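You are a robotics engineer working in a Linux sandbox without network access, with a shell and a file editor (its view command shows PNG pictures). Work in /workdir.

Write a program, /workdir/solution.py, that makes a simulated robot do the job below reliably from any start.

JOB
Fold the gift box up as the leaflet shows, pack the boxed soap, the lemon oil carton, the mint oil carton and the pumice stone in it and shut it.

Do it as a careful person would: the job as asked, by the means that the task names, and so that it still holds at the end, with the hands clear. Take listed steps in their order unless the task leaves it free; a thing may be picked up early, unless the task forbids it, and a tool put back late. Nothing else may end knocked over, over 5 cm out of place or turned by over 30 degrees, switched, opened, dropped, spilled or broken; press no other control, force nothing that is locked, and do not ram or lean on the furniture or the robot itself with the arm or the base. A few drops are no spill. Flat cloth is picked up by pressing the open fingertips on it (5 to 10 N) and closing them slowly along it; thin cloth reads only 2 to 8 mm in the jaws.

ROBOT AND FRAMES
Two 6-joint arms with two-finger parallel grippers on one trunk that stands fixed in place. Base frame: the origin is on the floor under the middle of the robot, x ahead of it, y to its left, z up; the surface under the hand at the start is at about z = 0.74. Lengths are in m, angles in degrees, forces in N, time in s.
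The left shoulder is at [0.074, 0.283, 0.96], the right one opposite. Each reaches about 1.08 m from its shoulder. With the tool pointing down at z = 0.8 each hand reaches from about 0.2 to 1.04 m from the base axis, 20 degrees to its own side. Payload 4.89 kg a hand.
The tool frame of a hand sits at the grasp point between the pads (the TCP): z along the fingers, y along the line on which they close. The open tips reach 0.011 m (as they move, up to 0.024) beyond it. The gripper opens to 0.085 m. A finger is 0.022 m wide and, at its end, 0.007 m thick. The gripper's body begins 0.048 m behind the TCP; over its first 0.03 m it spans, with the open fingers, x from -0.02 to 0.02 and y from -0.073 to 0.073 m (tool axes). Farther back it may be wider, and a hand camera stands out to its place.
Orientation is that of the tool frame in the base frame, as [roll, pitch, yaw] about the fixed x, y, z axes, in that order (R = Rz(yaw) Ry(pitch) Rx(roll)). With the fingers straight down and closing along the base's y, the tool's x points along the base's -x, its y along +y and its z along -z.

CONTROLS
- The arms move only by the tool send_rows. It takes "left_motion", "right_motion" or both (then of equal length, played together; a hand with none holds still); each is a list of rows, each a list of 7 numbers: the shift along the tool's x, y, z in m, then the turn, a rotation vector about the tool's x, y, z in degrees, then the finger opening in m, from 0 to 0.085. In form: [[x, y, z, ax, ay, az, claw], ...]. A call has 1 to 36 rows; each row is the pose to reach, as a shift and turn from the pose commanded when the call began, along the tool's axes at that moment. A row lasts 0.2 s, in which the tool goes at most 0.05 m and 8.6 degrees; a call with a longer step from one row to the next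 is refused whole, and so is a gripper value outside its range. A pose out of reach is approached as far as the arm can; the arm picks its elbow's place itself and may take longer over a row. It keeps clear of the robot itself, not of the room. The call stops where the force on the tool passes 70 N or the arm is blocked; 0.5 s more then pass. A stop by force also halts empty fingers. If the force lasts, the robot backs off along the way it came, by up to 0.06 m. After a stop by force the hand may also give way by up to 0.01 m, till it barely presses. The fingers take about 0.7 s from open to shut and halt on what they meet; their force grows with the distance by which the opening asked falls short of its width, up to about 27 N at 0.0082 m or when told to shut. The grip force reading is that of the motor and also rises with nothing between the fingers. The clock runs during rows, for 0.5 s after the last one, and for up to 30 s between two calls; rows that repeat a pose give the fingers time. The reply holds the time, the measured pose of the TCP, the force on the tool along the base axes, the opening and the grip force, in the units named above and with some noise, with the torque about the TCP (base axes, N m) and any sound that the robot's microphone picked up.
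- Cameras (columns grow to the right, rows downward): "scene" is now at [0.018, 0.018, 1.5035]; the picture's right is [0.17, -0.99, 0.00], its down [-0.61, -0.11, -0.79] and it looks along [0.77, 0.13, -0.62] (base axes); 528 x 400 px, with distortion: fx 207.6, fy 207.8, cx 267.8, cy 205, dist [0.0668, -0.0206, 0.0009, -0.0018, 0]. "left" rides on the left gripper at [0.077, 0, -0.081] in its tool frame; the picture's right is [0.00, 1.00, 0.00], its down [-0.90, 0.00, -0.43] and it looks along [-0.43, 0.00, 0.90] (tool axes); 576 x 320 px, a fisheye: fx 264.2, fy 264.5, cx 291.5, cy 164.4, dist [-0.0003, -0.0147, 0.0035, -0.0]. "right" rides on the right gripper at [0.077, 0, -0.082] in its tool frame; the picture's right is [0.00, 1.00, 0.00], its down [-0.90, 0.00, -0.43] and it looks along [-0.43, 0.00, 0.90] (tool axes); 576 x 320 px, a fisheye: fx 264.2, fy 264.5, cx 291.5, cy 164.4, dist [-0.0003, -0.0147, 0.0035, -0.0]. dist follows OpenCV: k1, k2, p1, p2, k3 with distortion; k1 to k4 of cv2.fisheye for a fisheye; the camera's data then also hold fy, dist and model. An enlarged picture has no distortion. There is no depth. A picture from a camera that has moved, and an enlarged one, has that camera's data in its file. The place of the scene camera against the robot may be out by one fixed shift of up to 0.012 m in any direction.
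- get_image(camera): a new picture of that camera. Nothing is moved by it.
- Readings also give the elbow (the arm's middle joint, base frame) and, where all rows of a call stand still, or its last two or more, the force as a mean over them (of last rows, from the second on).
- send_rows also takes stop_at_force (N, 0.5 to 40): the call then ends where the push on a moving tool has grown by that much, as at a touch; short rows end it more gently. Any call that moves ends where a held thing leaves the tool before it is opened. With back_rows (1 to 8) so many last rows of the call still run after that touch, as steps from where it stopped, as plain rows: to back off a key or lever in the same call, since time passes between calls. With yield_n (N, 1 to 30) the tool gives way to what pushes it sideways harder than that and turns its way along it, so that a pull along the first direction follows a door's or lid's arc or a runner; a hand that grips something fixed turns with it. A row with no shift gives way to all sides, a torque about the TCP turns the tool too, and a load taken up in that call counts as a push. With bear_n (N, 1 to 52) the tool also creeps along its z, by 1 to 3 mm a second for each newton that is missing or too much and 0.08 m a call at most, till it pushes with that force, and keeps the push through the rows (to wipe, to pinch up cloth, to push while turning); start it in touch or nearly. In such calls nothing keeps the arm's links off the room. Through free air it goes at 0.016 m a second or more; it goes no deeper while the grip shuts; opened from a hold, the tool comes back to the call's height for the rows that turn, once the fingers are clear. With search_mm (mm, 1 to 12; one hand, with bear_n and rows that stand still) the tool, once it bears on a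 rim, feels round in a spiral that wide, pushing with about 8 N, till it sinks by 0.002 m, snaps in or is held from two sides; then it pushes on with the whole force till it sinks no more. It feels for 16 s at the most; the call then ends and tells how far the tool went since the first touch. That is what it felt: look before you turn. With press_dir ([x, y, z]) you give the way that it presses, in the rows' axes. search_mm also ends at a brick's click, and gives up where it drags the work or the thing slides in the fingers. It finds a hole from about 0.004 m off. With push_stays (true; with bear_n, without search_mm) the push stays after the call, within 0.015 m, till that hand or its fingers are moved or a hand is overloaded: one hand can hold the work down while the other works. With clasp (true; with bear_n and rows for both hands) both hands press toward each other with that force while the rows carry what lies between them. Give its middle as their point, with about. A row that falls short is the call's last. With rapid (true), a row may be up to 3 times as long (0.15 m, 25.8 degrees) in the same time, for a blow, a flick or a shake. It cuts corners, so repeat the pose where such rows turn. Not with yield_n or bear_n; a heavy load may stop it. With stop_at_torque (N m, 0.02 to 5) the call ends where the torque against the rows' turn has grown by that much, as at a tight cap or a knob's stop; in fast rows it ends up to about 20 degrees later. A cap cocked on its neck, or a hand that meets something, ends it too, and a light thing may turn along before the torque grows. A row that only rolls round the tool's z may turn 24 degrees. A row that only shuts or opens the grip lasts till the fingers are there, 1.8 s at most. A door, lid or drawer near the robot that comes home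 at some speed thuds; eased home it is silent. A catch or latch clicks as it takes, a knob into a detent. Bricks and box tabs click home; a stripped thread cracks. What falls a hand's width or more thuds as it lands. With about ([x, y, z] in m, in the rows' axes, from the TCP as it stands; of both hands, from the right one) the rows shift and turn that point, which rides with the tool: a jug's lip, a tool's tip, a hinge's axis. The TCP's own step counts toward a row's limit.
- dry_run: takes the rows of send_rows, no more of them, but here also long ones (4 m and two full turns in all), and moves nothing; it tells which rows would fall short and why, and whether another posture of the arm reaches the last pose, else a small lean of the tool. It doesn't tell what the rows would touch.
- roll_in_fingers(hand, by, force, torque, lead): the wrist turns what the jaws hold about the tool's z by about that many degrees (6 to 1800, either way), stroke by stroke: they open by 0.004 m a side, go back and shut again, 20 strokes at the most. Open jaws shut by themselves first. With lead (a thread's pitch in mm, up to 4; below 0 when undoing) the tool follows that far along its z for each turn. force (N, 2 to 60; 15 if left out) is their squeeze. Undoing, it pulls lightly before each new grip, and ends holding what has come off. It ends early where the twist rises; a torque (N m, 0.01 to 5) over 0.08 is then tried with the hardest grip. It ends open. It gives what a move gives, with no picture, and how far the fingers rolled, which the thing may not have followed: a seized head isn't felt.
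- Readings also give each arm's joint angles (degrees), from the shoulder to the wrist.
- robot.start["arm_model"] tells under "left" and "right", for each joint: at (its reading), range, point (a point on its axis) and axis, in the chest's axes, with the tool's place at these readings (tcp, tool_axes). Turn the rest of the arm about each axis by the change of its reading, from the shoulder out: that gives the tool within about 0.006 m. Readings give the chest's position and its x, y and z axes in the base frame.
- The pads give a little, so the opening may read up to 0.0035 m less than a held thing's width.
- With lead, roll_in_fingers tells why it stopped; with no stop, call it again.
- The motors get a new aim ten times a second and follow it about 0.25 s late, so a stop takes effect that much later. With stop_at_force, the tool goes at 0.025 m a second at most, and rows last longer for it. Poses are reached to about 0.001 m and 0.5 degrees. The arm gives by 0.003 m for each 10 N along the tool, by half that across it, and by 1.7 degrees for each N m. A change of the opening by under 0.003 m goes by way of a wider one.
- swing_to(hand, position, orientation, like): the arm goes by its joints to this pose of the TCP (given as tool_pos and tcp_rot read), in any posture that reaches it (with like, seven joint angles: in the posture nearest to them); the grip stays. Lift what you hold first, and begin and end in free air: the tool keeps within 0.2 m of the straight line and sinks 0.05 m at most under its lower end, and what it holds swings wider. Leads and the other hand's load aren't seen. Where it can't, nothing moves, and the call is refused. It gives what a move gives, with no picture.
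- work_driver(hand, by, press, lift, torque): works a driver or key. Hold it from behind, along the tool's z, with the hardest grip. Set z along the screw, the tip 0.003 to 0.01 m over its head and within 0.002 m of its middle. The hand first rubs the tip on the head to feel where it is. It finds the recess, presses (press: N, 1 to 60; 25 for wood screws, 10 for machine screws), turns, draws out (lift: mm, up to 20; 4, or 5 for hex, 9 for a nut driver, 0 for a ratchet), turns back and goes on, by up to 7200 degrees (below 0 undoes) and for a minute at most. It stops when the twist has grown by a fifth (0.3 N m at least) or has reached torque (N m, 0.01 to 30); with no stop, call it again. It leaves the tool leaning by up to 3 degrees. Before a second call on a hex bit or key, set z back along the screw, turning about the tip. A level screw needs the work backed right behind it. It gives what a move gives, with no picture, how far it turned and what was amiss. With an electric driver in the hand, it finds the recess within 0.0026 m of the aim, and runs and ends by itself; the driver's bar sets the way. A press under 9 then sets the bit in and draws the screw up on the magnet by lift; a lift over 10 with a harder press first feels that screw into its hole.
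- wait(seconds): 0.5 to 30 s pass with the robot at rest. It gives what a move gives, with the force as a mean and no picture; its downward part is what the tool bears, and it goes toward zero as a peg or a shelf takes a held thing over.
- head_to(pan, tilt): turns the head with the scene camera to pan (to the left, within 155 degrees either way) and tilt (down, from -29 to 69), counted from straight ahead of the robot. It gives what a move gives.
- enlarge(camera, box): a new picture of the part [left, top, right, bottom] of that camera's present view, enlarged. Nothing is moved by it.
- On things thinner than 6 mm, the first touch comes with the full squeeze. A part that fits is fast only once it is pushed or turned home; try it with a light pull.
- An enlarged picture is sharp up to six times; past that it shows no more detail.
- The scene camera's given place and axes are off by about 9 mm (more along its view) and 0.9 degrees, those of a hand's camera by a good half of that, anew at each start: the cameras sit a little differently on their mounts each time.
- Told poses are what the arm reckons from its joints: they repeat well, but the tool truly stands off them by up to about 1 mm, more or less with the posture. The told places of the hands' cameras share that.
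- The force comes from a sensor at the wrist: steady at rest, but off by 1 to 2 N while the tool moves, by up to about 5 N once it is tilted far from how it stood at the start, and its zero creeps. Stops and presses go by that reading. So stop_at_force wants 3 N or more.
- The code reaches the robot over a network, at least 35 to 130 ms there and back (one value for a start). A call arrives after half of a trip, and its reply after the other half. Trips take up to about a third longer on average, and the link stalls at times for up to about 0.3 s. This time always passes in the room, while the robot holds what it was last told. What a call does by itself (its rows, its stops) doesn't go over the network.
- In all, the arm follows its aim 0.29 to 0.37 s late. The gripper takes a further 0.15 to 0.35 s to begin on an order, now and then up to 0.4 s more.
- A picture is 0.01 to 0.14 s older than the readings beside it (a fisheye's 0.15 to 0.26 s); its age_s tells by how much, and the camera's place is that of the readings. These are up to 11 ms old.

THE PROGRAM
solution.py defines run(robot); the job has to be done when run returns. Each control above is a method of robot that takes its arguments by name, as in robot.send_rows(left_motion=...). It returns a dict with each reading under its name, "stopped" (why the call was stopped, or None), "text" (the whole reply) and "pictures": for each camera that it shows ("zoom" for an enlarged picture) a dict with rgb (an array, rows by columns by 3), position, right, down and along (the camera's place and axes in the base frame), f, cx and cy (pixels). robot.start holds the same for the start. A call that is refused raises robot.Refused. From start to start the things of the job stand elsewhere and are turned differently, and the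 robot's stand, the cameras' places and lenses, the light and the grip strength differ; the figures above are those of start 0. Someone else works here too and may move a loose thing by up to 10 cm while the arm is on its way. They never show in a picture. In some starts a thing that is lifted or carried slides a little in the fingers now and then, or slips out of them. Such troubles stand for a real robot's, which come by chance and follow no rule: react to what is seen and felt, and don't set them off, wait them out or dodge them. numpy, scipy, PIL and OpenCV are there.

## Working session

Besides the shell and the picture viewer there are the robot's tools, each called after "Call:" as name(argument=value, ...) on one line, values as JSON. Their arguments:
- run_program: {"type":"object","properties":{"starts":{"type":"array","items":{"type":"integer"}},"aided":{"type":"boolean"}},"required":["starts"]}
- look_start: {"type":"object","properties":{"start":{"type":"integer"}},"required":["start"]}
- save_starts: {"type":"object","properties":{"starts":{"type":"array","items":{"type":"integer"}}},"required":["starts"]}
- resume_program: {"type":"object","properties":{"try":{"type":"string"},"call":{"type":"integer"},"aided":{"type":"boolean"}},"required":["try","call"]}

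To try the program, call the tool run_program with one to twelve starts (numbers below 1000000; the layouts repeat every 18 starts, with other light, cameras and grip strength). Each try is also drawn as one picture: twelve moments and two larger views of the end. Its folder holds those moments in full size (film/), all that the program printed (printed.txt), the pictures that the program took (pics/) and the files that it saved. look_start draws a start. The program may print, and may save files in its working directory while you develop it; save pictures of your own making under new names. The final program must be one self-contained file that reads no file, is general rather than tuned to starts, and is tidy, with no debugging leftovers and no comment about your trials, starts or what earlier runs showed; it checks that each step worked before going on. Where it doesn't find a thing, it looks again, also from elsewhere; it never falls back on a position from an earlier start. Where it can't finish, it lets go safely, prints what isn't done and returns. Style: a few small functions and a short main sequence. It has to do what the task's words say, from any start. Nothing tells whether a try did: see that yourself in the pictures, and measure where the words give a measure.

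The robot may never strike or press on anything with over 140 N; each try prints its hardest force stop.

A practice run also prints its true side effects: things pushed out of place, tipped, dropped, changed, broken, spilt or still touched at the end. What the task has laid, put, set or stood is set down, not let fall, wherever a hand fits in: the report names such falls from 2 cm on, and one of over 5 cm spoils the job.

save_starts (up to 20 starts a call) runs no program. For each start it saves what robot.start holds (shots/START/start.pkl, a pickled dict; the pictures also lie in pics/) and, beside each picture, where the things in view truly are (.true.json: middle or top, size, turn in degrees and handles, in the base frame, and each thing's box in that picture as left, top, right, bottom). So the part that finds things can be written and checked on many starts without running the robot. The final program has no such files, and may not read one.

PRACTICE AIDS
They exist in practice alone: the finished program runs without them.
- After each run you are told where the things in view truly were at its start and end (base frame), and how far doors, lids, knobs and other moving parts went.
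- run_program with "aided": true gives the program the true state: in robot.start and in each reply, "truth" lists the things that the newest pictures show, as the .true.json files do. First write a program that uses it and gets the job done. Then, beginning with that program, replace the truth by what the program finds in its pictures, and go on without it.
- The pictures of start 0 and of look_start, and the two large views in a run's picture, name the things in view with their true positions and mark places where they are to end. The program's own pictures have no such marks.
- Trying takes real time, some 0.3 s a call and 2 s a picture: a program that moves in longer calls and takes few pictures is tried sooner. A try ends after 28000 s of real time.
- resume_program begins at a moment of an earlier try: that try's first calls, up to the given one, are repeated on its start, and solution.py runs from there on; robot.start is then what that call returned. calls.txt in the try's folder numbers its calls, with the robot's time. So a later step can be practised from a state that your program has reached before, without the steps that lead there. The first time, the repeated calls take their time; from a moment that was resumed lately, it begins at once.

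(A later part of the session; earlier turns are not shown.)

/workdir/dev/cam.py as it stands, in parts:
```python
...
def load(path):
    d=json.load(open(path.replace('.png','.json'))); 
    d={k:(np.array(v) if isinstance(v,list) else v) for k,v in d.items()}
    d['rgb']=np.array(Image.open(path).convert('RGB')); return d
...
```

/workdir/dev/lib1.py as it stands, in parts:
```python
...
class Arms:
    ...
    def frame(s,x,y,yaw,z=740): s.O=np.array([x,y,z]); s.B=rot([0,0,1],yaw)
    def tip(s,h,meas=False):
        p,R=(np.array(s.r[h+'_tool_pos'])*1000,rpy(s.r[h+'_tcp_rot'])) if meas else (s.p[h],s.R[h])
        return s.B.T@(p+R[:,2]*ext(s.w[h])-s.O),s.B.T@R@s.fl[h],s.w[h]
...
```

View /workdir/dev/o.png

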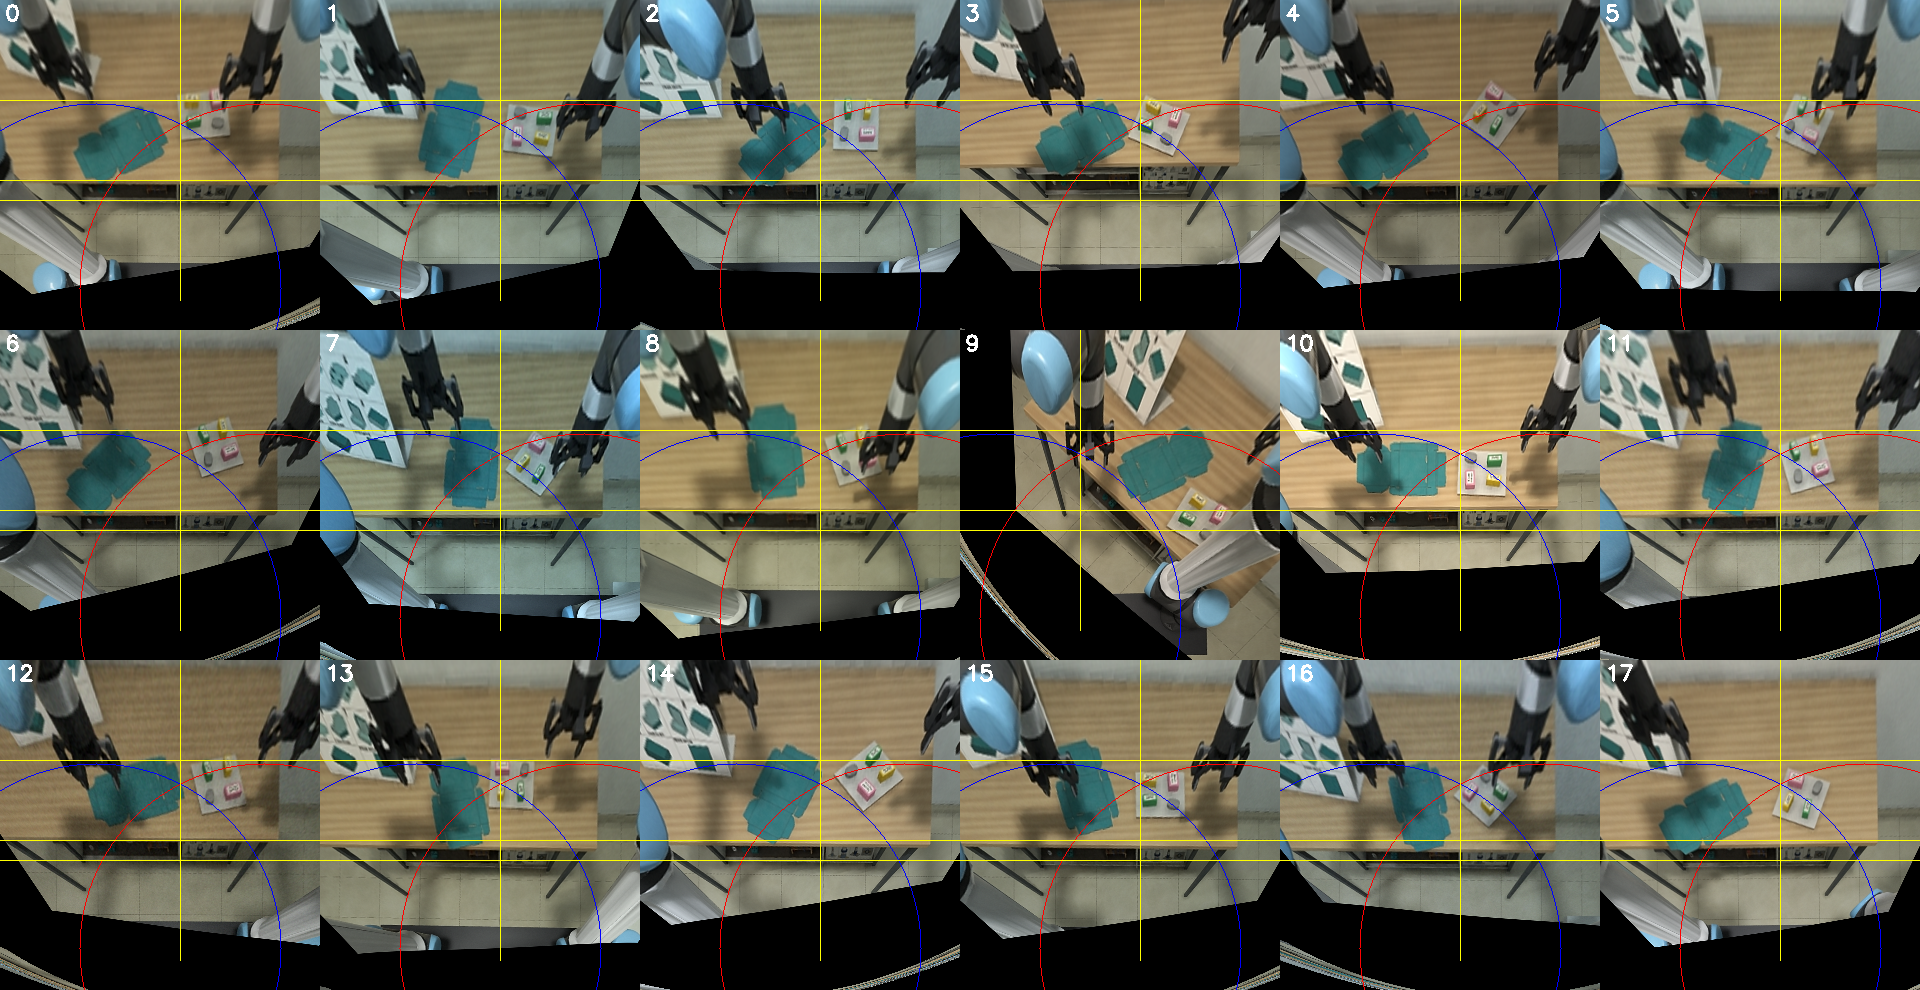

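```bash
cd /workdir; python3 - <<'EOF'
import pickle,numpy as np
for i in (0,9):
    s=pickle.load(open(f'shots/{i}/start.pkl','rb'))
    print([k for k in s])
    print({k:s[k] for k in s if k not in('pictures','arm_model','text','truth')})
    if i==0:
        for h in ('left','right'):
            m=s['arm_model'][h]
            for k,v in m.items():
                if isinstance(v,list) and isinstance(v[0],dict):
                    for j in v: print(h,j)
                else: print(h,k,v)
        print({k:v for k,v in s['pictures']['left'].items() if k!='rgb'})
for i in range(18):
    s=pickle.load(open(f'shots/{i}/start.pkl','rb'))
    print(i,s['chest position'],s['left_tool_pos'],s['left_tcp_rot'],s['right_tool_pos'],s['right_tcp_rot'],s['head pan, tilt'])
EOF
```

```text
['stopped', 'text', 't', 'left_tool_pos', 'left_tcp_rot', 'left_ft_force', 'left_ft_torque', 'left_width', 'left_finger_force', 'left_joint angles', 'left_elbow', 'right_tool_pos', 'right_tcp_rot', 'right_ft_force', 'right_ft_torque', 'right_width', 'right_finger_force', 'right_joint angles', 'right_elbow', 'chest position', 'chest axes', 'head pan, tilt', 'pictures', 'arm_model']
{'stopped': None, 't': 0.0, 'left_tool_pos': [0.6609, 0.3473, 0.9936], 'left_tcp_rot': [-180.0, 0.0, -179.9], 'left_ft_force': [0.0, 0.0, 0.0], 'left_ft_torque': [0.0, 0.0, 0.0], 'left_width': 0.0853, 'left_finger_force': 0.0, 'left_joint angles': [-5.9, 16.5, 0.0, 93.1, 109.7, 90.0, -5.8], 'left_elbow': [0.1809, 0.4249, 1.3671], 'right_tool_pos': [0.5912, -0.1758, 1.0319], 'right_tcp_rot': [179.9, 0.0, 179.9], 'right_ft_force': [0.0, 0.0, 0.0], 'right_ft_torque': [0.0, 0.0, 0.0], 'right_width': 0.0853, 'right_finger_force': 0.0, 'right_joint angles': [11.4, 12.3, 0.0, 92.7, 105.0, 89.9, 11.5], 'right_elbow': [0.1471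, -0.3949, 1.3751], 'chest position': [0.0, 0.0001, 0.9599], 'chest axes': [[1.0, 0.0, 0.0], [0.0, 1.0, 0.0], [0.0, 0.0, 1.0]], 'head pan, tilt': [9.8, 38.3]}
left at [-5.87, 16.52, 0.0, 93.15, 109.7, 90.04, -5.75]
left range [[-170.0, 170.0], [-95.0, 112.0], [0.0, 0.0], [2.0, 164.0], [-66.0, 273.0], [-170.0, 170.0], [-175.0, 175.0]]
left point [[0.06, 0.42, 0.0], [0.0741, 0.2827, 0.0], [0.0741, 0.2827, 0.0], [0.1809, 0.4254, 0.4075], [0.5481, 0.4631, 0.2755], [0.5611, 0.3368, 0.2755], [0.6606, 0.3471, 0.1756]]
left axis [[0.0, 0.0, -1.0], [-0.1022, 0.9948, 0.0], [0.0, 0.0, 0.0], [-0.1022, 0.9948, 0.0], [0.1022, -0.9948, 0.0], [0.9948, 0.1022, 0.0006], [-0.0005, -0.0008, 1.0]]
left slides [False, False, False, False, False, False, False]
left tcp [0.6607, 0.3472, 0.0335]
left tool_axes [[-1.0, -0.002, -0.0005], [-0.002, 1.0, 0.0008], [0.0005, 0.0008, -1.0]]
right at [11.41, 12.31, 0.0, 92.69, 105.0, 89.93, 11.49]
right range [[-170.0, 170.0], [-95.0, 112.0], [0.0, 0.0], [2.0, 164.0], [-66.0, 273.0], [-170.0, 170.0], [-175.0, 175.0]]
right point [[0.06, -0.42, 0.0], [0.0327, -0.2847, 0.0], [0.0327, -0.2847, 0.0], [0.1474, -0.3952, 0.4152], [0.5186, -0.3203, 0.3138], [0.4935, -0.1958, 0.3138], [0.5915, -0.1759, 0.2138]]
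right axis [[0.0, 0.0, 1.0], [-0.1978, 0.9802, 0.0], [0.0, 0.0, 0.0], [-0.1978, 0.9802, 0.0], [0.1978, -0.9802, 0.0], [-0.9802, -0.1978, 0.0], [-0.0002, 0.0012, -1.0]]
right slides [False, False, False, False, False, False, False]
right tcp [0.5914, -0.1758, 0.0718]
right tool_axes [[-1.0, 0.0014, 0.0002], [0.0014, 1.0, 0.0012], [-0.0002, 0.0012, -1.0]]
{'position': array([0.5838, 0.3459, 1.075 ]), 'right': array([-0.0023,  1.    ,  0.001 ]), 'down': array([0.902 , 0.0016, 0.4319]), 'along': array([ 0.4319,  0.0019, -0.902 ]), 'f': 264.2, 'cx': 291.5, 'cy': 164.4, 'fy': 264.5, 'dist': array([-0.0003, -0.0147,  0.0035, -0.    ]), 'model': 'fisheye', 'age_s': 0.174}
['stopped', 'text', 't', 'left_tool_pos', 'left_tcp_rot', 'left_ft_force', 'left_ft_torque', 'left_width', 'left_finger_force', 'left_joint angles', 'left_elbow', 'right_tool_pos', 'right_tcp_rot', 'right_ft_force', 'right_ft_torque', 'right_width', 'right_finger_force', 'right_joint angles', 'right_elbow', 'chest position', 'chest axes', 'head pan, tilt', 'pictures', 'arm_model']
{'stopped': None, 't': 0.0, 'left_tool_pos': [0.5586, -0.047, 0.9855], 'left_tcp_rot': [180.0, 0.0, -180.0], 'left_ft_force': [0.0, 0.0, 0.0], 'left_ft_torque': [0.0, 0.0, 0.0], 'left_width': 0.0851, 'left_finger_force': 0.0, 'left_joint angles': [31.8, 27.1, 0.0, 79.2, 106.4, 90.0, 31.8], 'left_elbow': [0.2209, 0.312, 1.3381], 'right_tool_pos': [0.5177, -0.5874, 1.018], 'right_tcp_rot': [179.9, -0.1, -179.9], 'right_ft_force': [0.0, 0.0, 0.0], 'right_ft_torque': [0.0, 0.0, 0.0], 'right_width': 0.0851, 'right_finger_force': 0.1, 'right_joint angles': [-36.1, -0.4, 0.0, 108.9, 108.4, 89.9, -36.2], 'right_elbow': [0.062, -0.4129, 1.3851], 'chest position': [0.0, -0.0001, 0.9599], 'chest axes': [[1.0, 0.0004, 0.0], [-0.0004, 1.0, 0.0], [0.0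, 0.0, 1.0]], 'head pan, tilt': [-40.1, 36.0]}
0 [0.0, 0.0001, 0.9599] [0.6609, 0.3473, 0.9936] [-180.0, 0.0, -179.9] [0.5912, -0.1758, 1.0319] [179.9, 0.0, 179.9] [9.8, 38.3]
1 [0.0002, 0.0001, 0.96] [0.5703, 0.2839, 1.0385] [180.0, 0.0, -180.0] [0.5453, -0.234, 0.979] [-180.0, 0.0, 180.0] [12.0, 47.1]
2 [0.0001, -0.0001, 0.9601] [0.5403, 0.1502, 1.0086] [-180.0, 0.0, -179.9] [0.5551, -0.3071, 1.0623] [179.9, 0.0, 180.0] [-0.5, 43.2]
3 [0.0, 0.0, 0.96] [0.5641, 0.2247, 1.0533] [180.0, 0.0, -180.0] [0.6702, -0.2763, 1.0819] [180.0, 0.0, 180.0] [2.2, 42.3]
4 [-0.0, 0.0002, 0.9601] [0.6506, 0.2829, 0.9824] [-180.0, 0.0, -180.0] [0.6948, -0.2905, 1.0032] [180.0, 0.0, 180.0] [6.9, 41.8]
5 [0.0001, -0.0002, 0.96] [0.6517, 0.3039, 1.0161] [180.0, 0.0, 179.9] [0.5402, -0.1502, 1.0673] [-180.0, 0.0, 180.0] [-0.4, 45.4]
6 [-0.0001, -0.0, 0.96] [0.6462, 0.271, 1.0412] [180.0, -0.2, -179.9] [0.539, -0.2974, 1.0189] [-180.0, 0.0, 180.0] [14.3, 34.3]
7 [-0.0001, -0.0, 0.96] [0.6195, 0.1984, 1.0422] [179.9, 0.1, 179.5] [0.5215, -0.2066, 1.0087] [-180.0, 0.0, 180.0] [-3.8, 44.1]
8 [-0.0001, 0.0001, 0.9598] [0.5561, 0.2622, 1.0491] [180.0, 0.0, -180.0] [0.5264, -0.1917, 0.9806] [179.9, 0.1, -180.0] [6.6, 45.3]
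9 [0.0, -0.0001, 0.9599] [0.5586, -0.047, 0.9855] [180.0, 0.0, -180.0] [0.5177, -0.5874, 1.018] [179.9, -0.1, -179.9] [-40.1, 36.0]
10 [0.0, 0.0001, 0.96] [0.6127, 0.3289, 0.9829] [-180.0, 0.0, 180.0] [0.6441, -0.2622, 0.9843] [180.0, 0.0, 179.9] [2.7, 34.0]
11 [0.0, -0.0001, 0.96] [0.6169, 0.188, 1.0644] [-180.0, 0.0, -180.0] [0.5716, -0.258, 1.0813] [180.0, 0.0, -179.9] [9.1, 33.3]
12 [0.0002, -0.0003, 0.9601] [0.5151, 0.221, 1.0327] [180.0, 0.0, -180.0] [0.592, -0.301, 1.0275] [-179.9, 0.0, -180.0] [-7.4, 39.6]
13 [0.0001, -0.0001, 0.9601] [0.5131, 0.2259, 1.0806] [-180.0, 0.0, 180.0] [0.6901, -0.1982, 1.0139] [180.0, 0.0, -180.0] [2.4, 43.5]
14 [0.0003, 0.0, 0.96] [0.6704, 0.2623, 1.0664] [179.9, -0.1, 179.9] [0.5963, -0.2813, 1.0756] [-180.0, 0.0, 180.0] [9.4, 32.9]
15 [-0.0, 0.0, 0.96] [0.588, 0.2743, 0.973] [-180.0, -0.1, -180.0] [0.5884, -0.2188, 0.9983] [-180.0, 0.0, -180.0] [8.7, 39.1]
16 [-0.0, 0.0001, 0.9601] [0.6154, 0.2418, 1.003] [179.9, -0.1, -180.0] [0.5385, -0.1546, 1.0722] [-180.0, 0.0, -180.0] [-4.8, 34.4]
17 [-0.0001, -0.0001, 0.9599] [0.6273, 0.3283, 1.0352] [180.0, 0.0, -180.0] [0.4019, -0.5846, 0.9937] [-180.0, 0.0, 179.9] [8.8, 44.5]
```

```bash
mkdir -p /workdir/src; cd /workdir; cat > src/a_geometry.py <<'EOF'
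"""Fold a flat mailer box, pack four goods in it and shut it, with two arms.

Lengths are in mm, angles in degrees.  The world frame is the robot's base frame
with z counted from the table top.  The box frame lies in the middle of the box's
floor, with x along the front wall and y toward the lid.
"""
import itertools
from collections import namedtuple

import cv2
import numpy as np
from scipy import ndimage
from scipy.spatial import cKDTree
from scipy.spatial.transform import Rotation

HANDS = ("left", "right")
TABLE = 740.0
CARD = 2.7
X, Y, Z = np.eye(3)


class Trouble(Exception):
    """A step did not go as planned."""


# ---------------------------------------------------------------- geometry

# A hand's pose: the middle between its finger tips, its axes and its opening.
Pose = namedtuple("Pose", "tip axes width")


def cos(angle):
    return np.cos(np.radians(angle))


def sin(angle):
    return np.sin(np.radians(angle))


def bearing(vector):
    return np.degrees(np.arctan2(vector[1], vector[0]))


def wrap(angle, period=360):
    return (angle + period / 2) % period - period / 2


def heading(angle):
    return np.array([cos(angle), sin(angle), 0.0])


def unit(vectors):
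    return vectors / np.linalg.norm(vectors, axis=-1, keepdims=True)


def turn(axis, angle):
    return Rotation.from_rotvec(np.asarray(axis, float) * angle, degrees=True).as_matrix()


def down(yaw, lean=0.0, toward=None):
    """Axes of a hand that points down with its x along yaw and then leans over."""
    toward = yaw if toward is None else toward
    return turn(heading(toward + 90), lean) @ turn(Z, yaw) @ np.diag([1.0, -1.0, -1.0])


def pose(tip, axes, width=0.0):
    return Pose(np.array(tip, float), axes, width)


def edge_pose(point, axes, width, edge):
    """The pose that puts `edge` (tool axes, from between the tips) on `point`."""
    return pose(np.asarray(point, float) - axes @ np.asarray(edge, float), axes, width)


def backed(at, distance):
    return at._replace(tip=at.tip - at.axes[:, 2] * distance)


def raised(at, height):
    return at._replace(tip=at.tip + Z * height)


def opened(at, width):
    return at._replace(width=width)


def flipped(at):
    """The same grip with the fingers swapped."""
    return at._replace(axes=at.axes * [-1, -1, 1])


def tip_length(width):
    """How far the finger tips reach beyond the TCP."""
    return np.interp(width, [20, 40, 60, 85], [24.2, 22.6, 19.1, 11.2])


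class Frame:
    """A rigid placement; called on points, a pose or a frame, it carries them along."""

    def __init__(self, origin=(0, 0, 0), axes=np.eye(3)):
        self.origin, self.axes = np.array(origin, float), axes

    def __call__(self, thing):
        if isinstance(thing, Pose):
            return Pose(self(thing.tip), self.axes @ thing.axes, thing.width)
        if isinstance(thing, Frame):
            return Frame(self(thing.origin), self.axes @ thing.axes)
        return np.asarray(thing, float) @ self.axes.T + self.origin

    def inverse(self):
        return Frame(-self.origin @ self.axes, self.axes.T)


def on_table(x, y, yaw):
    return Frame((x, y, 0), turn(Z, yaw))


# ---------------------------------------------------------------- the box

Panel = namedtuple("Panel", "parent hinge outward outline")


def mirrored(half):
    return half + [(-x, y) for x, y in half[::-1]]


def cut_pattern():
    """The panels of the flat blank, each after the one it is hinged to."""
    panels = {
        "floor": Panel(None, (0, 0), 0, mirrored([(91.5, -71.6), (91.5, 71.6)])),
        "front": Panel("floor", (0, -71.6), -90, mirrored([(91.5, -71.6), (91.5, -114.6)])),
        "rim": Panel("front", (0, -114.6), -90, mirrored([(89, -114.6), (89, -121.2)])),
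        "inner": Panel("rim", (0, -121.2), -90, mirrored(
            [(89, -121.2), (87, -163.5), (68, -163.5), (66, -166.5), (35, -166.5), (33, -163.5)])),
        "back": Panel("floor", (0, 71.6), 90, mirrored([(91.5, 71.6), (91.5, 114.5)])),
        "lid": Panel("back", (0, 114.5), 90, mirrored([(87, 114.5), (87, 247.5)])),
        "flap": Panel("lid", (0, 247.5), 90, mirrored([(82, 247.5), (70, 282)])),
    }
    for s, side in ((-1, "left"), (1, "right")):
        for name, parent, hinge, outward, outline in (
            ("side", "floor", (91.5, 0), 90 - 90 * s,
             [(91.5, -68.2), (134.8, -68.2), (134.8, 68.2), (91.5, 68.2)]),
            ("front ear", f"{side} side", (113, -68.2), -90,
             [(93.5, -68.2), (93.5, -122.5), (124, -122.5), (133.3, -104), (133.3, -68.2)]),
            ("back ear", f"{side} side", (113, 68.2), 90,
             [(93.5, 68.2), (93.5, 117), (124, 117), (133.3, 99), (133.3, 68.2)]),
            ("wing", "lid", (87, 191), 90 - 90 * s,
             [(87, 119), (97, 122), (110, 135), (122, 157), (122, 226), (87, 240)]),
        ):
            panels[f"{side} {name}"] = Panel(parent, (s * hinge[0], hinge[1]), outward,
                                             [(s * x, y) for x, y in outline])
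    return panels


PANELS = cut_pattern()
FLAT = dict.fromkeys(PANELS, 0.0)


def fold(angles):
    """For each panel, the frame that takes it from the flat blank to these crease angles."""
    frames = {None: Frame()}
    for name, panel in PANELS.items():
        hinge = np.array([*panel.hinge, CARD / 2])
        axes = turn(heading(panel.outward - 90), angles[name])
        frames[name] = frames[panel.parent](Frame(hinge - axes @ hinge, axes))
    return frames


def beads(corners, spacing):
    """Points along a closed outline, no farther apart than `spacing`."""
    corners = np.array(corners, float)
    return np.vstack([np.linspace(a, b, int(np.linalg.norm(b - a) / spacing) + 1, endpoint=False)
                      for a, b in zip(corners, np.roll(corners, -1, axis=0))])


BORDERS = {name: beads([(x, y, CARD / 2) for x, y in panel.outline], 20)
           for name, panel in PANELS.items()}


def card_points(angles):
    """Points on the borders of all panels, in the box frame."""
    frames = fold(angles)
    return np.vstack([frames[name](border) for name, border in BORDERS.items()])


# ---------------------------------------------------------------- the arms

SHOULDER = {"left": np.array([60.0, 420.0, 960 - TABLE]), "right": np.array([60.0, -420.0, 960 - TABLE])}
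INWARD = {"left": -1, "right": 1}
UPPER_ARM, FOREARM, WRIST_SIDE, WRIST_LINK, HAND_LENGTH = 425.0, 392.0, 134.0, 100.0, 242.0

# Balls that cover a hand and its wrist: x, y, z from the TCP and the radius.
HAND_BALLS = np.array([
    [0, 0, -44, 26], [0, 42, -48, 25], [0, -42, -48, 25], [0, 0, -90, 40], [0, 0, -135, 43],
    [0, 0, -185, 48], [80, 0, -78, 25], [52, 0, -85, 15], [-38, 0, -76, 26], [0, 0, -242, 62]], float)
BALL_RADII = np.r_[[11, 11, 15, 15], HAND_BALLS[:, 3], [62] * 7]

Posture = namedtuple("Posture", "slack roll balls")


def wrist_axes(hand, wrist, along):
    """For a wrist point and a tool direction: the arm's sideways axis and its last link."""
    offset = (wrist - SHOULDER[hand]) * [1, 1, 0]
    distance = np.maximum(np.linalg.norm(offset, axis=-1), WRIST_SIDE + 1)
    pan = np.arctan2(offset[..., 1], offset[..., 0]) - INWARD[hand] * np.arcsin(WRIST_SIDE / distance)
    across = np.stack([-np.sin(pan), np.cos(pan), 0 * pan], axis=-1)
    return across, unit(np.cross(along, across))


def posture(hand, at):
    """Spare reach, the last joint's angle and the covering balls for one pose or a stack of them."""
    width = np.asarray(at.width, float)[..., None]
    x, y, z = (at.axes[..., i] for i in range(3))
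    tcp = at.tip - z * tip_length(width)
    wrist = tcp - z * HAND_LENGTH
    across, link = wrist_axes(hand, wrist, z)
    joint = wrist - link * WRIST_LINK
    span = joint - across * INWARD[hand] * WRIST_SIDE - SHOULDER[hand]
    length = np.linalg.norm(span, axis=-1, keepdims=True)
    ahead = (length ** 2 + UPPER_ARM ** 2 - FOREARM ** 2) / (2 * length)
    elbow = unit(span) * ahead + np.cross(unit(span), across) * np.sqrt(np.maximum(UPPER_ARM ** 2 - ahead ** 2, 0))
    balls = [at.tip + y * s * (width / 2 + out) - z * back for out, back in ((2, 11), (8, 30)) for s in (-1, 1)]
    balls += [tcp + at.axes @ ball[:3] for ball in HAND_BALLS]
    balls += [joint - link * 15, wrist - link * 50, joint - across * INWARD[hand] * 67]
    balls += [SHOULDER[hand] + span + (elbow - span) * part for part in (0, 0.25, 0.5, 0.75)]
    roll = np.degrees(np.arctan2(np.sum(np.cross(x, link) * z, axis=-1), -np.sum(x * link, axis=-1)))
    return Posture(UPPER_ARM + FOREARM - length[..., 0], roll, np.stack(balls, axis=-2))


def rolled_to(hand, tip, along, roll, width):
    """The pose with this tool direction and this angle of the last joint."""
    link = wrist_axes(hand, tip - along * (tip_length(width) + HAND_LENGTH), along)[1]
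    x = turn(along, roll) @ -link
    return pose(tip, np.column_stack([x, np.cross(along, x), along]), width)


def stack(poses):
    return Pose(*(np.array(column) for column in zip(*poses)))


def carried(frame, poses):
    """A stack of poses, carried along by a frame."""
    return Pose(frame(poses.tip), frame.axes @ poses.axes, poses.width)
EOF
cat > /tmp/t.py <<'EOF'
exec(open('/workdir/src/a_geometry.py').read())
import pickle
for i in (0,9):
    s=pickle.load(open(f'/workdir/shots/{i}/start.pkl','rb'))
    for h in HANDS:
        R=Rotation.from_euler('xyz',s[h+'_tcp_rot'],degrees=True).as_matrix()
        p=pose(np.array(s[h+'_tool_pos'])*1000-Z*TABLE+R[:,2]*11.2,R,85)
        P=posture(h,p); print(h,P.slack,P.roll,s[h+'_joint angles'],s[h+'_elbow'],(P.balls[-4]+(P.balls[-3]-P.balls[-4])*4+Z*TABLE).round())
        q=rolled_to(h,p.tip,R[:,2],P.roll,85); print(abs(q.axes-R).max())
print(posture('left',stack([p,p,p])).balls.shape,len(BALL_RADII))
print(down(30,20,100).round(3))
f=fold({**FLAT,'right side':90,'right front ear':90,'back':90,'lid':90,'flap':90,'left wing':90})
print(f['right front ear']([[124,-122.5,1.35]]),f['flap']([[70,282,1.35]]),f['left wing']([[-122,157,1.35]]))
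EOF
python3 /tmp/t.py
```

```text
left 254.5829728944999 5.791949984909318 [-5.9, 16.5, 0.0, 93.1, 109.7, 90.0, -5.8] [0.1809, 0.4249, 1.3671] [ 180.  432. 1367.]
3.903127820947816e-18
right 252.75194583767677 11.497272748108726 [11.4, 12.3, 0.0, 92.7, 105.0, 89.9, 11.5] [0.1471, -0.3949, 1.3751] [ 148. -402. 1375.]
1.1102230246251565e-16
left 187.46378571179162 -31.81366215060737 [31.8, 27.1, 0.0, 79.2, 106.4, 90.0, 31.8] [0.2209, 0.312, 1.3381] [ 225.  318. 1338.]
2.220446049250313e-16
right 341.1800308739997 -36.160085707328285 [-36.1, -0.4, 0.0, 108.9, 108.4, 89.9, -36.2] [0.062, -0.4129, 1.3851] [  58. -419. 1385.]
2.220446049250313e-16
(3, 21, 3) 21
[[ 0.87   0.49   0.059]
 [ 0.48  -0.81  -0.337]
 [-0.117  0.321 -0.94 ]]
[[ 37.2  -68.2   33.85]] [[ 70.   -61.4    9.75]] [[-87.    29.1    9.25]]
```

```bash
cd /workdir; cat > src/b_paths.py <<'EOF'


# ---------------------------------------------------------------- hand paths, in the box frame

LIFT_WIDTH = 40.0
FINGER_HALF = 11.0
SKEW = 4.0


def panel_frame(name):
    """On the panel's crease, with x toward its free edge."""
    panel = PANELS[name]
    return on_table(*panel.hinge, panel.outward)


def corner_at(x, z, side, roll=0.0, yaw=0.0, lean=0.0, height=0.0):
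    """Open fingers before a panel's free edge, with the inner corner of one of them at x, z."""
    axes = turn(Y, lean) @ turn(Z, yaw) @ turn(X, roll) @ down(0)
    return edge_pose((x, 26 * side, z), axes, LIFT_WIDTH, (-FINGER_HALF, -26 * side, -height))


def lift_path(length, edge, level):
    """One finger presses on the edge and drags it up; then the other, still low, gets under it."""
    def pressing(rise):
        return edge - 4 - length + np.sqrt(length ** 2 - rise ** 2)
    path = [corner_at(edge - 3.5, level, 1, yaw=SKEW)] * 2
    path += [corner_at(pressing(rise), level + rise, 1, 1.1 * rise, SKEW) for rise in (2.5, 5, 7.5, 10)]
    return path + [corner_at(pressing(10) + back, level + 10, 1, 11, yaw)
                   for yaw, back in ((2, 0), (0, 0), (-2, 1), (-SKEW, 3))]


def carry_path(length, edge, level):
    """The lifted edge rides on the second finger while the hand squares up and leans out."""
    first, last = (16, 60) if length < 60 else (8, 40)
    path = []
    for part in np.linspace(0, 1, 11):
        angle = first + part * (last - first)
        radius = length - 3.5 + part * (2.2 if length < 60 else -5.5)
        skew = min(1, 2.2 * (1 - part))
        path.append(corner_at(edge - length + radius * cos(angle), level + radius * sin(angle), -1,
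                              11 * skew, -SKEW * skew, min(25, 4 + 44 * part), 9))
    return path


def push_pose(length, angle, shift=0.0):
    """Both finger tips on the outer face of a panel that stands at this angle."""
    radius = min(length - 9, 80)
    return corner_at(shift + radius * cos(angle) + CARD / 2 * sin(angle),
                     CARD / 2 + radius * sin(angle) - CARD / 2 * cos(angle), -1, lean=25)


def ear_pose(s, t, x, y, z, lean=0.0, width=0.0):
    """At the ear on side s and end t, with the inner finger's pad at x."""
    return pose((s * (x + width / 2), t * y, z), down(-90, lean, 90 - 90 * s), width)


def ear_sweep(s, t, angle):
    """The inner finger bends the ear to this angle; the outer one backs the side wall."""
    x = 90 - 39 * sin(angle)
    return ear_pose(s, t, x, 80.5 + 39 * cos(angle), 15, 0, np.interp(angle, [110, 135], [104, 96]) - x)


def ear_paths(s, t):
    """The way down beside an ear, the push that turns it in, the overbending and the way out."""
    approach = [ear_pose(s, t, 128, 108, 75, 20), ear_pose(s, t, 125, 108, 12, 20)]
    push = [ear_pose(s, t, *at) for at in ((100, 108, 12, 20), (82, 108, 12, 20), (66, 100, 12, 12), (60, 90, 14))]
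    bend = [ear_pose(s, t, 51, 90, 15, 0, 53)] * 3 + [ear_sweep(s, t, angle) for angle in range(90, 151, 6)]
    leave = [ear_sweep(s, t, angle) for angle in (138, 126, 114, 102, 90, 80)] + [ear_pose(s, t, 51, 90, 75, 0, 53)]
    return approach, push, bend, leave


def roll_pose(y, z, lean, width, edge=0.0):
    """Fingers across the front wall, with a tip edge of the inner one at y, z."""
    return edge_pose((0, y, z), down(0, lean, -90), width, (0, -width / 2 - edge, 0))


def roll_paths():
    """The front wall up, the inner wall over, and both squeezed together."""
    rise = [roll_pose(-73.1 - 80 * cos(angle), 1.4 + 80 * sin(angle), 30, 40, 7)
            for angle in (22, 35, 45, 55, 65, 75, 85, 92)]
    over = [roll_pose(-71.6 + np.interp(angle, [45, 80], [2, -2]) + 39 * sin(angle) - 1.4 * cos(angle),
                      44.4 + 39 * cos(angle) + 1.4 * sin(angle), np.interp(angle, [15, 80], [30, 10]), 40, 7)
            for angle in (15, 30, 45, 60, 70, 80)]
    squeeze = [roll_pose(y, z, lean, y + outer) for y, z, lean, outer in (
        (-42, 44, 8, 80), (-42, 38, 4, 80), (-42, 32, 0, 80), (-42, 26, 0, 77), (-43, 20, 0, 75), (-44, 15, 0, 74),
        (-48, 13, 0, 73), (-52, 13, 0, 73), (-56, 14, 0, 73), (-60, 15, 0, 73), (-64, 16, 0, 73))]
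    return [roll_pose(-175, 60, 30, 40, 7), roll_pose(-168, 18, 30, 40, 7)], rise, over, squeeze


def lid_frames(back, lid, flap=0.0):
    frames = fold({**FLAT, "back": back, "lid": lid, "flap": flap})
    return frames["lid"], frames["flap"]


def wing_grip(s, back, width=0.0):
    """Pinching a lid wing while the back wall stands at this angle."""
    return lid_frames(back, 0)[0](pose((88.5 * s, 194.5, 15.4), down(90, 45), width))


def lid_push(back, lid, distance, lean, width=70.0):
    """The upper of two open fingers on the lid's outer face, this far from its crease."""
    point = lid_frames(back, lid)[0]((0, 114.5 + distance, 0))
    return edge_pose(point, down(180, lean, 90), width, (0, -width / 2, 0))


def lid_straddle(lid, width, backing=(0, 72.0, 36.0)):
    """One finger on the lid and the other behind the back wall."""
    frame = lid_frames(90, lid)[0]
    offset, along = backing - frame((0, 114.5, 0)), frame.axes[:, 1]
    distance = offset @ along + np.sqrt(width ** 2 - offset @ offset + (offset @ along) ** 2)
    span = along * distance - offset
    return lid_push(90, lid, distance, np.degrees(np.arctan2(span[2], -span[1])), width)


def front_push(point, lean):
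    """Shut fingers that lean out over the front, with their leading edge on a point."""
    return edge_pose(point, down(-90, lean), 0, (-FINGER_HALF, 0, 0))


def flap_push(lid, flap, radius, gap=0.0):
    return front_push(lid_frames(90, lid, flap)[1]((0, 247.5 + radius, -gap)), 18)


def lid_paths():
    """The way in under the resting lid, and the push that takes it over the box."""
    behind = pose((0, 300, 70), down(180, 60, 90), 70)
    over = [lid_push(*at) for at in ((36, 0, 120, 60), (50, 0, 115, 60), (70, 3, 110, 58),
                                     (88, 6, 100, 55), (90, 15, 75, 52), (90, 25, 62, 50))]
    return [raised(behind, 50), behind], over + [lid_straddle(lid, 70) for lid in (40, 50, 58, 62)]
EOF
cat > src/c_plan.py <<'EOF'


# ---------------------------------------------------------------- planning

# One step of the job.  `leads` and `helpers` list the ways the two hands can do it, each as a
# stack of key poses; `support` are the points of the box that have to rest on the table.
Step = namedtuple("Step", "name action result leads helpers support")
Choice = namedtuple("Choice", "margin hand lead helper")
NO_CHOICE = Choice(-np.inf, None, None, None)
AMPLE = 30.0


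def other(hand):
    return HANDS[1 - HANDS.index(hand)]


def both_ways(keys):
    """A path as it is and with the fingers swapped."""
    return [stack(keys), stack([flipped(at) for at in keys])]


def gaps(balls, points):
    """How far each ball is from the nearest of the points in a tree."""
    return points.query(balls, distance_upper_bound=160)[0] - BALL_RADII[:balls.shape[-2]]


def gap_between(balls, others):
    """The least gap from one hand's balls, in all their poses, to each set of the other's."""
    first, second = balls.reshape(-1, 3), others.reshape(-1, 3)
    apart = np.sqrt(np.maximum(np.sum(second ** 2, 1)[:, None] + np.sum(first ** 2, 1) - 2 * second @ first.T, 0))
    apart = (apart - np.resize(BALL_RADII, len(first))).min(1) - np.resize(BALL_RADII, len(second))
    return apart.reshape(len(others), -1).min(1)


def holds(spots, shapes):
    """Poses in which a hand can press on one of the spots, clear of the card in all these shapes."""
    poses = stack([pose((x, y, CARD), down(toward + spin, lean, toward), 0)
                   for lean in (28, 14, 42) for x, y in spots for toward in range(0, 360, 30) for spin in (0, 180)])
    card = np.vstack([card_points(shape) for shape in shapes])
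    clear = gaps(posture("left", poses).balls[:, :14], cKDTree(card[card[:, 2] > 8])).min(1) > 8
    return Pose(*(column[clear, None] for column in poses))


class Room:
    """The table's near edge and what stands on the table."""

    def __init__(self, normal, offset, obstacles):
        self.normal, self.offset = np.array([*normal, 0.0]), offset
        self.obstacles = cKDTree(obstacles)
        self.ground = cKDTree(obstacles[obstacles[:, 2] == 0, :2])

    def depth(self, points):
        """How far points lie behind the table's edge."""
        return points @ self.normal - self.offset

    def freedom(self, hand, poses):
        """For paths of key poses: the least margin to the arm's limits and the room, and the balls."""
        slack, roll, balls = posture(hand, poses)
        margin = np.minimum(slack - 12, 2 * (171 - abs(roll))).min(-1)
        margin[np.ptp(roll, axis=-1) > 150] = -np.inf
        margin[(balls[..., 4:, 2] - BALL_RADII[4:]).min((-1, -2)) < 2] = -np.inf
        open_ways = margin > 0
        if open_ways.any():
            margin[open_ways] = np.minimum(margin[open_ways], gaps(balls[open_ways], self.obstacles).min((-1, -2)))
        return np.minimum(margin, AMPLE), balls

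    def choose(self, step, box):
        """The hands and the variants that do a step with most to spare."""
        best = NO_CHOICE
        if self.depth(box(step.support)).min() < 0:
            return best
        for hand in HANDS:
            margins, balls = self.freedom(hand, carried(box, step.leads))
            if margins.max() <= max(best.margin, 0):
                continue
            if step.helpers is None:
                best = Choice(margins.max(), hand, margins.argmax(), None)
                continue
            spare, helper_balls = self.freedom(other(hand), carried(box, step.helpers))
            for lead in np.flatnonzero(margins > 0):
                ways = np.flatnonzero(spare > max(best.margin, 0))
                if margins[lead] > best.margin and len(ways):
                    apart = gap_between(balls[lead], helper_balls[ways]) - 5
                    total = np.minimum(np.minimum(spare[ways], apart), margins[lead])
                    if total.max() > best.margin:
                        best = Choice(total.max(), hand, lead, ways[total.argmax()])
        return best

    def places(self):
        """Places and turns for the box, all over the near part of the table."""
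        along = np.cross(Z, self.normal)
        spots = [self.normal * (self.offset + depth) + along * shift
                 for depth in range(85, 240, 20) for shift in range(-500, 501, 25)]
        return [(x, y, yaw) for x, y, _ in spots for yaw in range(-180, 180, 15)
                if all(np.hypot(*((x, y) - SHOULDER[hand][:2])) < 1090 for hand in HANDS)]

    def elbow_room(self, places, outline):
        """For each place of the box, the gap from its outline to the things on the table."""
        places = np.atleast_2d(places)
        c, s = cos(places[:, 2:]), sin(places[:, 2:])
        x, y = outline[:, 0], outline[:, 1]
        points = np.stack([places[:, :1] + c * x - s * y, places[:, 1:2] + s * x + c * y], axis=-1)
        return self.ground.query(points, distance_upper_bound=80)[0].min(1)

    def work_places(self, steps, outline, now):
        """Places for the box, first those from which most steps in a row can be done with room to spare."""
        places = np.array(self.places())
        places = places[self.elbow_room(places, outline) > 20]
        ranked = []
        for place in places:
            box, least, count = on_table(*place), AMPLE, 0
            for step in steps:
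                margin = self.choose(step, box).margin
                if margin < 10:
                    break
                least, count = min(least, margin), count + 1
            effort = np.hypot(*(place[:2] - now[:2])) / 100 + abs(wrap(place[2] - now[2])) / 30
            if count:
                ranked.append((-count, effort - least, tuple(place)))
        return sorted(ranked)
EOF
cat > src/e_steps.py <<'EOF'


# ---------------------------------------------------------------- the steps of the job

FLOOR_SPOTS = [(0, 0), (-35, 0), (35, 0), (0, 35), (0, -25), (-35, 30), (35, 30), (-35, -25), (35, -25)]
LID_SPOTS = [(0, 180), (-30, 180), (30, 180), (0, 205), (0, 155)]
FLOOR_SUPPORT = np.array([(x, y, 0) for x in (-80, 80) for y in (-66, 66)], float)
LID_SUPPORT = np.vstack([FLOOR_SUPPORT, [(-80, 235, 0), (80, 235, 0)]])
SLOTS = {"boxed soap": (-37, -19), "pumice stone": (43, -19),
         "lemon oil carton": (-41, 34), "mint oil carton": (41, 34)}


def list_steps():
    """The steps in the leaflet's order."""
    steps, shape = [], dict(FLAT)

    def add(name, action, result, leads, spots=None, passing=None, support=FLOOR_SUPPORT, helpers=None):
        shapes = [dict(shape), {**shape, **(passing or {})}, {**shape, **result}]
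        shape.update(result)
        helpers = holds(spots, shapes) if spots else helpers
        steps.append(Step(name, action, result, stack(leads), helpers, support))

    def add_crease(name, length, top, rest, spots, support=FLOOR_SUPPORT):
        start = corner_at(length + 9, 0, 1, yaw=SKEW)
        keys = [raised(start, 70), start, push_pose(length, 60), push_pose(length, top)]
        add(f"fold the {name}", None, {name: rest}, both_ways([panel_frame(name)(at) for at in keys]),
            spots, {name: top}, support)

    for side in HANDS:
        add_crease(f"{side} side", 43.3, 143, 83, FLOOR_SPOTS)
    for (s, side), (t, end) in itertools.product(((1, "right"), (-1, "left")), ((-1, "front"), (1, "back"))):
        approach, push, bend, _ = ear_paths(s, t)
        name = f"{side} {end} ear"
        add(f"fold the {name}", None, {name: 86}, both_ways([*approach, push[-1], bend[3], bend[-1]]),
            FLOOR_SPOTS, {name: 150})
    add_crease("front", 92, 92, 45, FLOOR_SPOTS)
    approach, rise, over, squeeze = roll_paths()
    add("roll the inner wall in", None, {"front": 89, "rim": 86, "inner": 93, "left side": 89, "right side": 89,
                                         "left front ear": 90, "right front ear": 90},
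        both_ways([approach[0], rise[-1], over[-1], squeeze[2], squeeze[-1]]), FLOOR_SPOTS, {"front": 90, "rim": 80})
    for side in HANDS:
        add_crease(f"{side} wing", 35, 135, 84, LID_SPOTS, LID_SUPPORT)
    add_crease("flap", 34.5, 105, 50, LID_SPOTS, LID_SUPPORT)
    add("raise the back wall", None, {"back": 39},
        [way for s in (-1, 1) for way in both_ways([backed(wing_grip(s, 0, 30), 60)] + [wing_grip(s, back) for back in (0, 30, 60, 90)])],
        FLOOR_SPOTS, {"back": 90})
    add("pack", None, {}, both_ways([pose((x, y, z), down(180), 40) for x, y in SLOTS.values() for z in (18, 90)]))
    approach, over = lid_paths()
    add("shut the box", None, {"back": 88, "lid": 92, "flap": 86},
        both_ways([*approach, over[2], over[5], lid_straddle(90, 61)]),
        helpers=stack(both_ways([front_push((0, -74, 38), 35), flap_push(60, 35, 29, 20), flap_push(80, 108, 16)])))
    return steps
EOF
cat > /tmp/t.py <<'EOF'
for f in 'a_geometry b_paths c_plan e_steps'.split(): exec(open(f'/workdir/src/{f}.py').read())
import json,time,sys
steps=list_steps(); print([(s.name,None if s.helpers is None else len(s.helpers.tip)) for s in steps])
def room(i):
    T={}
    for c in ['scene','left','right']:
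        for t in json.load(open(f'/workdir/shots/{i}/pics/000_{c}.true.json'))['things']: T[t['name']]=t
    b=T['gift box']; g=T.get('goods board')
    if g is None: g={'centre':list(np.mean([T[n]['centre'] for n in SLOTS if n in T],0)),'yaw':0,'size':[.23,.23]}
    F=on_table(g['centre'][0]*1000,g['centre'][1]*1000,g['yaw'])
    a,c=g['size'][0]*500,g['size'][1]*500
    P=[F([(x,y,z) for x in np.linspace(-a,a,23) for y in np.linspace(-c,c,23)]) for z in (0,9)]
    n,o=((1,0),690 if i==3 else 595) if i!=9 else ((cos(42),-sin(42)),650)
    return Room(n,o,np.vstack(P)),np.array([b['centre'][0]*1000,b['centre'][1]*1000,b['yaw']])
for i in map(int,sys.argv[1:]):
    R,now=room(i); shape=dict(FLAT); k=0; print('start',i,now)
    while k<len(steps):
        t=time.time(); r=R.work_places(steps[k:],card_points(shape),now)
        if not r: print('  none for',steps[k].name); n=1
        else:
            n=-r[0][0]; now=np.array(r[0][2]); print('  ',np.round(now),n,sum(x[0]==r[0][0] for x in r),'%.0fs'%(time.time()-t))
            for s in steps[k:k+n]:
                c=R.choose(s,on_table(*now)); h='' 
                if c.helper is not None:
                    z=-s.helpers.axes[c.helper,0][:,2]; h=(s.helpers.tip[c.helper,0,:2].round(),round(bearing(z)),round(np.degrees(np.arccos(z[2]))))
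                print('     ',s.name,round(c.margin),c.hand,c.lead,h)
        for s in steps[k:k+n]: shape.update(s.result)
        k+=n
EOF
python3 /tmp/t.py 13 3 9
```

```text
[('fold the left side', 408), ('fold the right side', 278), ('fold the right front ear', 329), ('fold the right back ear', 305), ('fold the left front ear', 269), ('fold the left back ear', 249), ('fold the front', 139), ('roll the inner wall in', 26), ('fold the left wing', 269), ('fold the right wing', 231), ('fold the flap', 193), ('raise the back wall', 26), ('pack', None), ('shut the box', 2)]
start 13 [739. 205. -79.]
   [700. 275. -60.] 8 3 9s
      fold the left side 30 left 0 (array([0., 0.]), -30, 28)
      fold the right side 30 left 0 (array([0., 0.]), -120, 42)
      fold the right front ear 30 right 0 (array([-35.,   0.]), 180, 28)
      fold the right back ear 14 left 0 (array([0., 0.]), -120, 42)
      fold the left front ear 11 left 0 (array([35.,  0.]), -30, 14)
      fold the left back ear 30 left 0 (array([ 35., -25.]), -60, 14)
      fold the front 30 right 0 (array([0., 0.]), 30, 28)
      roll the inner wall in 10 right 0 (array([ 0., 35.]), 120, 28)
   [740. 175.  15.] 6 1 2s
      fold the left wing 18 left 0 (array([ 30., 180.]), -120, 42)
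      fold the right wing 30 left 1 (array([-30., 180.]), 180, 28)
      fold the flap 30 left 0 (array([ 30., 180.]), -120, 42)
      raise the back wall 11 left 2 (array([ 0., 35.]), -120, 28)
      pack 30 left 0 
      shut the box 29 left 0 (array([  0., -83.]), -90, 35)
start 3 [826. 244.  27.]
   [775. 275.  75.] 6 1 2s
      fold the left side 30 right 0 (array([0., 0.]), 0, 28)
      fold the right side 30 left 0 (array([-35.,   0.]), 180, 28)
      fold the right front ear 28 left 1 (array([-35.,   0.]), 180, 28)
      fold the right back ear 30 left 1 (array([-35.,   0.]), 180, 28)
      fold the left front ear 11 left 1 (array([ 0., 35.]), 120, 42)
      fold the left back ear 11 right 0 (array([35.,  0.]), 0, 28)
   [795. 300. -15.] 1 124 1s
      fold the front 30 right 0 (array([0., 0.]), 30, 28)
  none for roll the inner wall in
   [915. 175.  45.] 3 1 1s
      fold the left wing 25 right 0 (array([  0., 180.]), 0, 28)
      fold the right wing 26 left 0 (array([-30., 180.]), 180, 28)
      fold the flap 18 left 0 (array([  0., 155.]), -150, 42)
  none for raise the back wall
   [815. 175.   0.] 2 12 1s
      pack 30 left 0 
      shut the box 29 left 0 (array([  0., -83.]), -90, 35)
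start 9 [ 787. -351. -157.]
   [ 779. -264.  -75.] 5 8 3s
      fold the left side 30 left 0 (array([0., 0.]), 0, 28)
      fold the right side 30 right 0 (array([-35.,   0.]), 180, 28)
      fold the right front ear 30 right 0 (array([-35.,   0.]), 180, 28)
      fold the right back ear 25 right 0 (array([-35.,   0.]), 180, 28)
      fold the left front ear 16 left 0 (array([35.,  0.]), 0, 28)
   [ 779. -264.  -15.] 3 12 2s
      fold the left back ear 15 left 0 (array([35.,  0.]), 0, 28)
      fold the front 30 right 0 (array([ 0., 35.]), 120, 28)
      roll the inner wall in 10 right 1 (array([ 0., 35.]), 120, 28)
   [ 829. -208.  135.] 3 27 1s
      fold the left wing 30 right 0 (array([  0., 180.]), 0, 28)
      fold the right wing 30 left 0 (array([  0., 180.]), 120, 28)
      fold the flap 30 right 0 (array([  0., 155.]), -30, 42)
  none for raise the back wall
   [ 764. -250.   45.] 2 12 2s
      pack 30 right 0 
      shut the box 22 left 0 (array([  0., -83.]), -90, 35)
```

```bash
cd /workdir; cat > /tmp/t2.py <<'EOF'
import sys; sys.argv=sys.argv[:1]
exec(open('/tmp/t.py').read())
R,now=room(13)
s=steps[11]
for k in range(len(s.helpers.tip)):
    z=-s.helpers.axes[k,0][:,2]; print(s.helpers.tip[k,0,:2].round(),round(bearing(z)),round(np.degrees(np.arccos(z[2]))),round(bearing(s.helpers.axes[k,0][:,0])),end='; ')
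shape=dict(FLAT)
for x in steps[:11]: shape.update(x.result)
c=card_points(shape); c=c[c[:,2]>8]
b=posture('left',pose((0,0,2.7),down(-90,28,-90),0)).balls[:14]
print(); print(np.c_[b,gaps(b,cKDTree(c))].round())
for pl in ((690,200,0),(690,230,-15),(690,250,-30)):
    print(pl,[(round(max(-1,c.margin)),(c.hand or ' ')[0]) for c in [R.choose(s,on_table(*pl)) for s in steps]])
EOF
python3 /tmp/t2.py
```

```text
[('fold the left side', 408), ('fold the right side', 278), ('fold the right front ear', 329), ('fold the right back ear', 305), ('fold the left front ear', 269), ('fold the left back ear', 249), ('fold the front', 139), ('roll the inner wall in', 26), ('fold the left wing', 269), ('fold the right wing', 231), ('fold the flap', 193), ('raise the back wall', 26), ('pack', None), ('shut the box', 2)]
[0. 0.] -90 28 -90; [ 0. 35.] -120 28 60; [ 0. 35.] -90 28 90; [ 0. 35.] -60 28 120; [-35.  30.] -60 28 120; [35. 30.] -120 28 60; [0. 0.] -150 14 -150; [0. 0.] -150 14 30; [0. 0.] -120 14 -120; [0. 0.] -120 14 60; [0. 0.] -90 14 -90; [0. 0.] -90 14 90; [0. 0.] -60 14 -60; [0. 0.] -60 14 120; [0. 0.] -30 14 -30; [0. 0.] -30 14 150; [-35.   0.] -60 14 -60; [-35.   0.] -30 14 -30; [35.  0.] -150 14 -150; [35.  0.] -120 14 -120; [ 0. 35.] -90 14 -90; [ 0. 35.] -90 14 90; [  0. -25.] -90 14 -90; [  0. -25.] -90 14 90; [-35.  30.] -60 14 -60; [35. 30.] -120 14 -120; 
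[[   2.   -5.   12.   58.]
 [  -2.   -5.   12.   58.]
 [   8.  -14.   29.   39.]
 [  -8.  -14.   29.   39.]
 [   0.  -32.   63.   14.]
 [ -42.  -34.   66.   14.]
 [  42.  -34.   66.   14.]
 [   0.  -54.  104.   21.]
 [   0.  -75.  143.   56.]
 [   0.  -98.  187.   97.]
 [   0. -119.   55.   23.]
 [   0.  -97.   75.   24.]
 [  -0.  -13.  109.   57.]
 [   0. -125.  238.   inf]]
(690, 200, 0) [(30, 'l'), (12, 'l'), (-1, ' '), (30, 'l'), (30, 'r'), (30, 'l'), (30, 'r'), (10, 'r'), (28, 'l'), (12, 'l'), (30, 'l'), (-1, 'l'), (30, 'l'), (29, 'l')]
(690, 230, -15) [(30, 'l'), (12, 'l'), (2, 'l'), (16, 'l'), (30, 'r'), (30, 'l'), (30, 'r'), (10, 'r'), (8, 'l'), (6, 'l'), (8, 'l'), (-1, 'l'), (30, 'l'), (29, 'l')]
(690, 250, -30) [(-1, ' '), (-1, ' '), (-1, ' '), (-1, ' '), (-1, ' '), (-1, ' '), (-1, ' '), (-1, ' '), (-1, ' '), (-1, ' '), (-1, ' '), (-1, ' '), (-1, ' '), (-1, ' ')]
```

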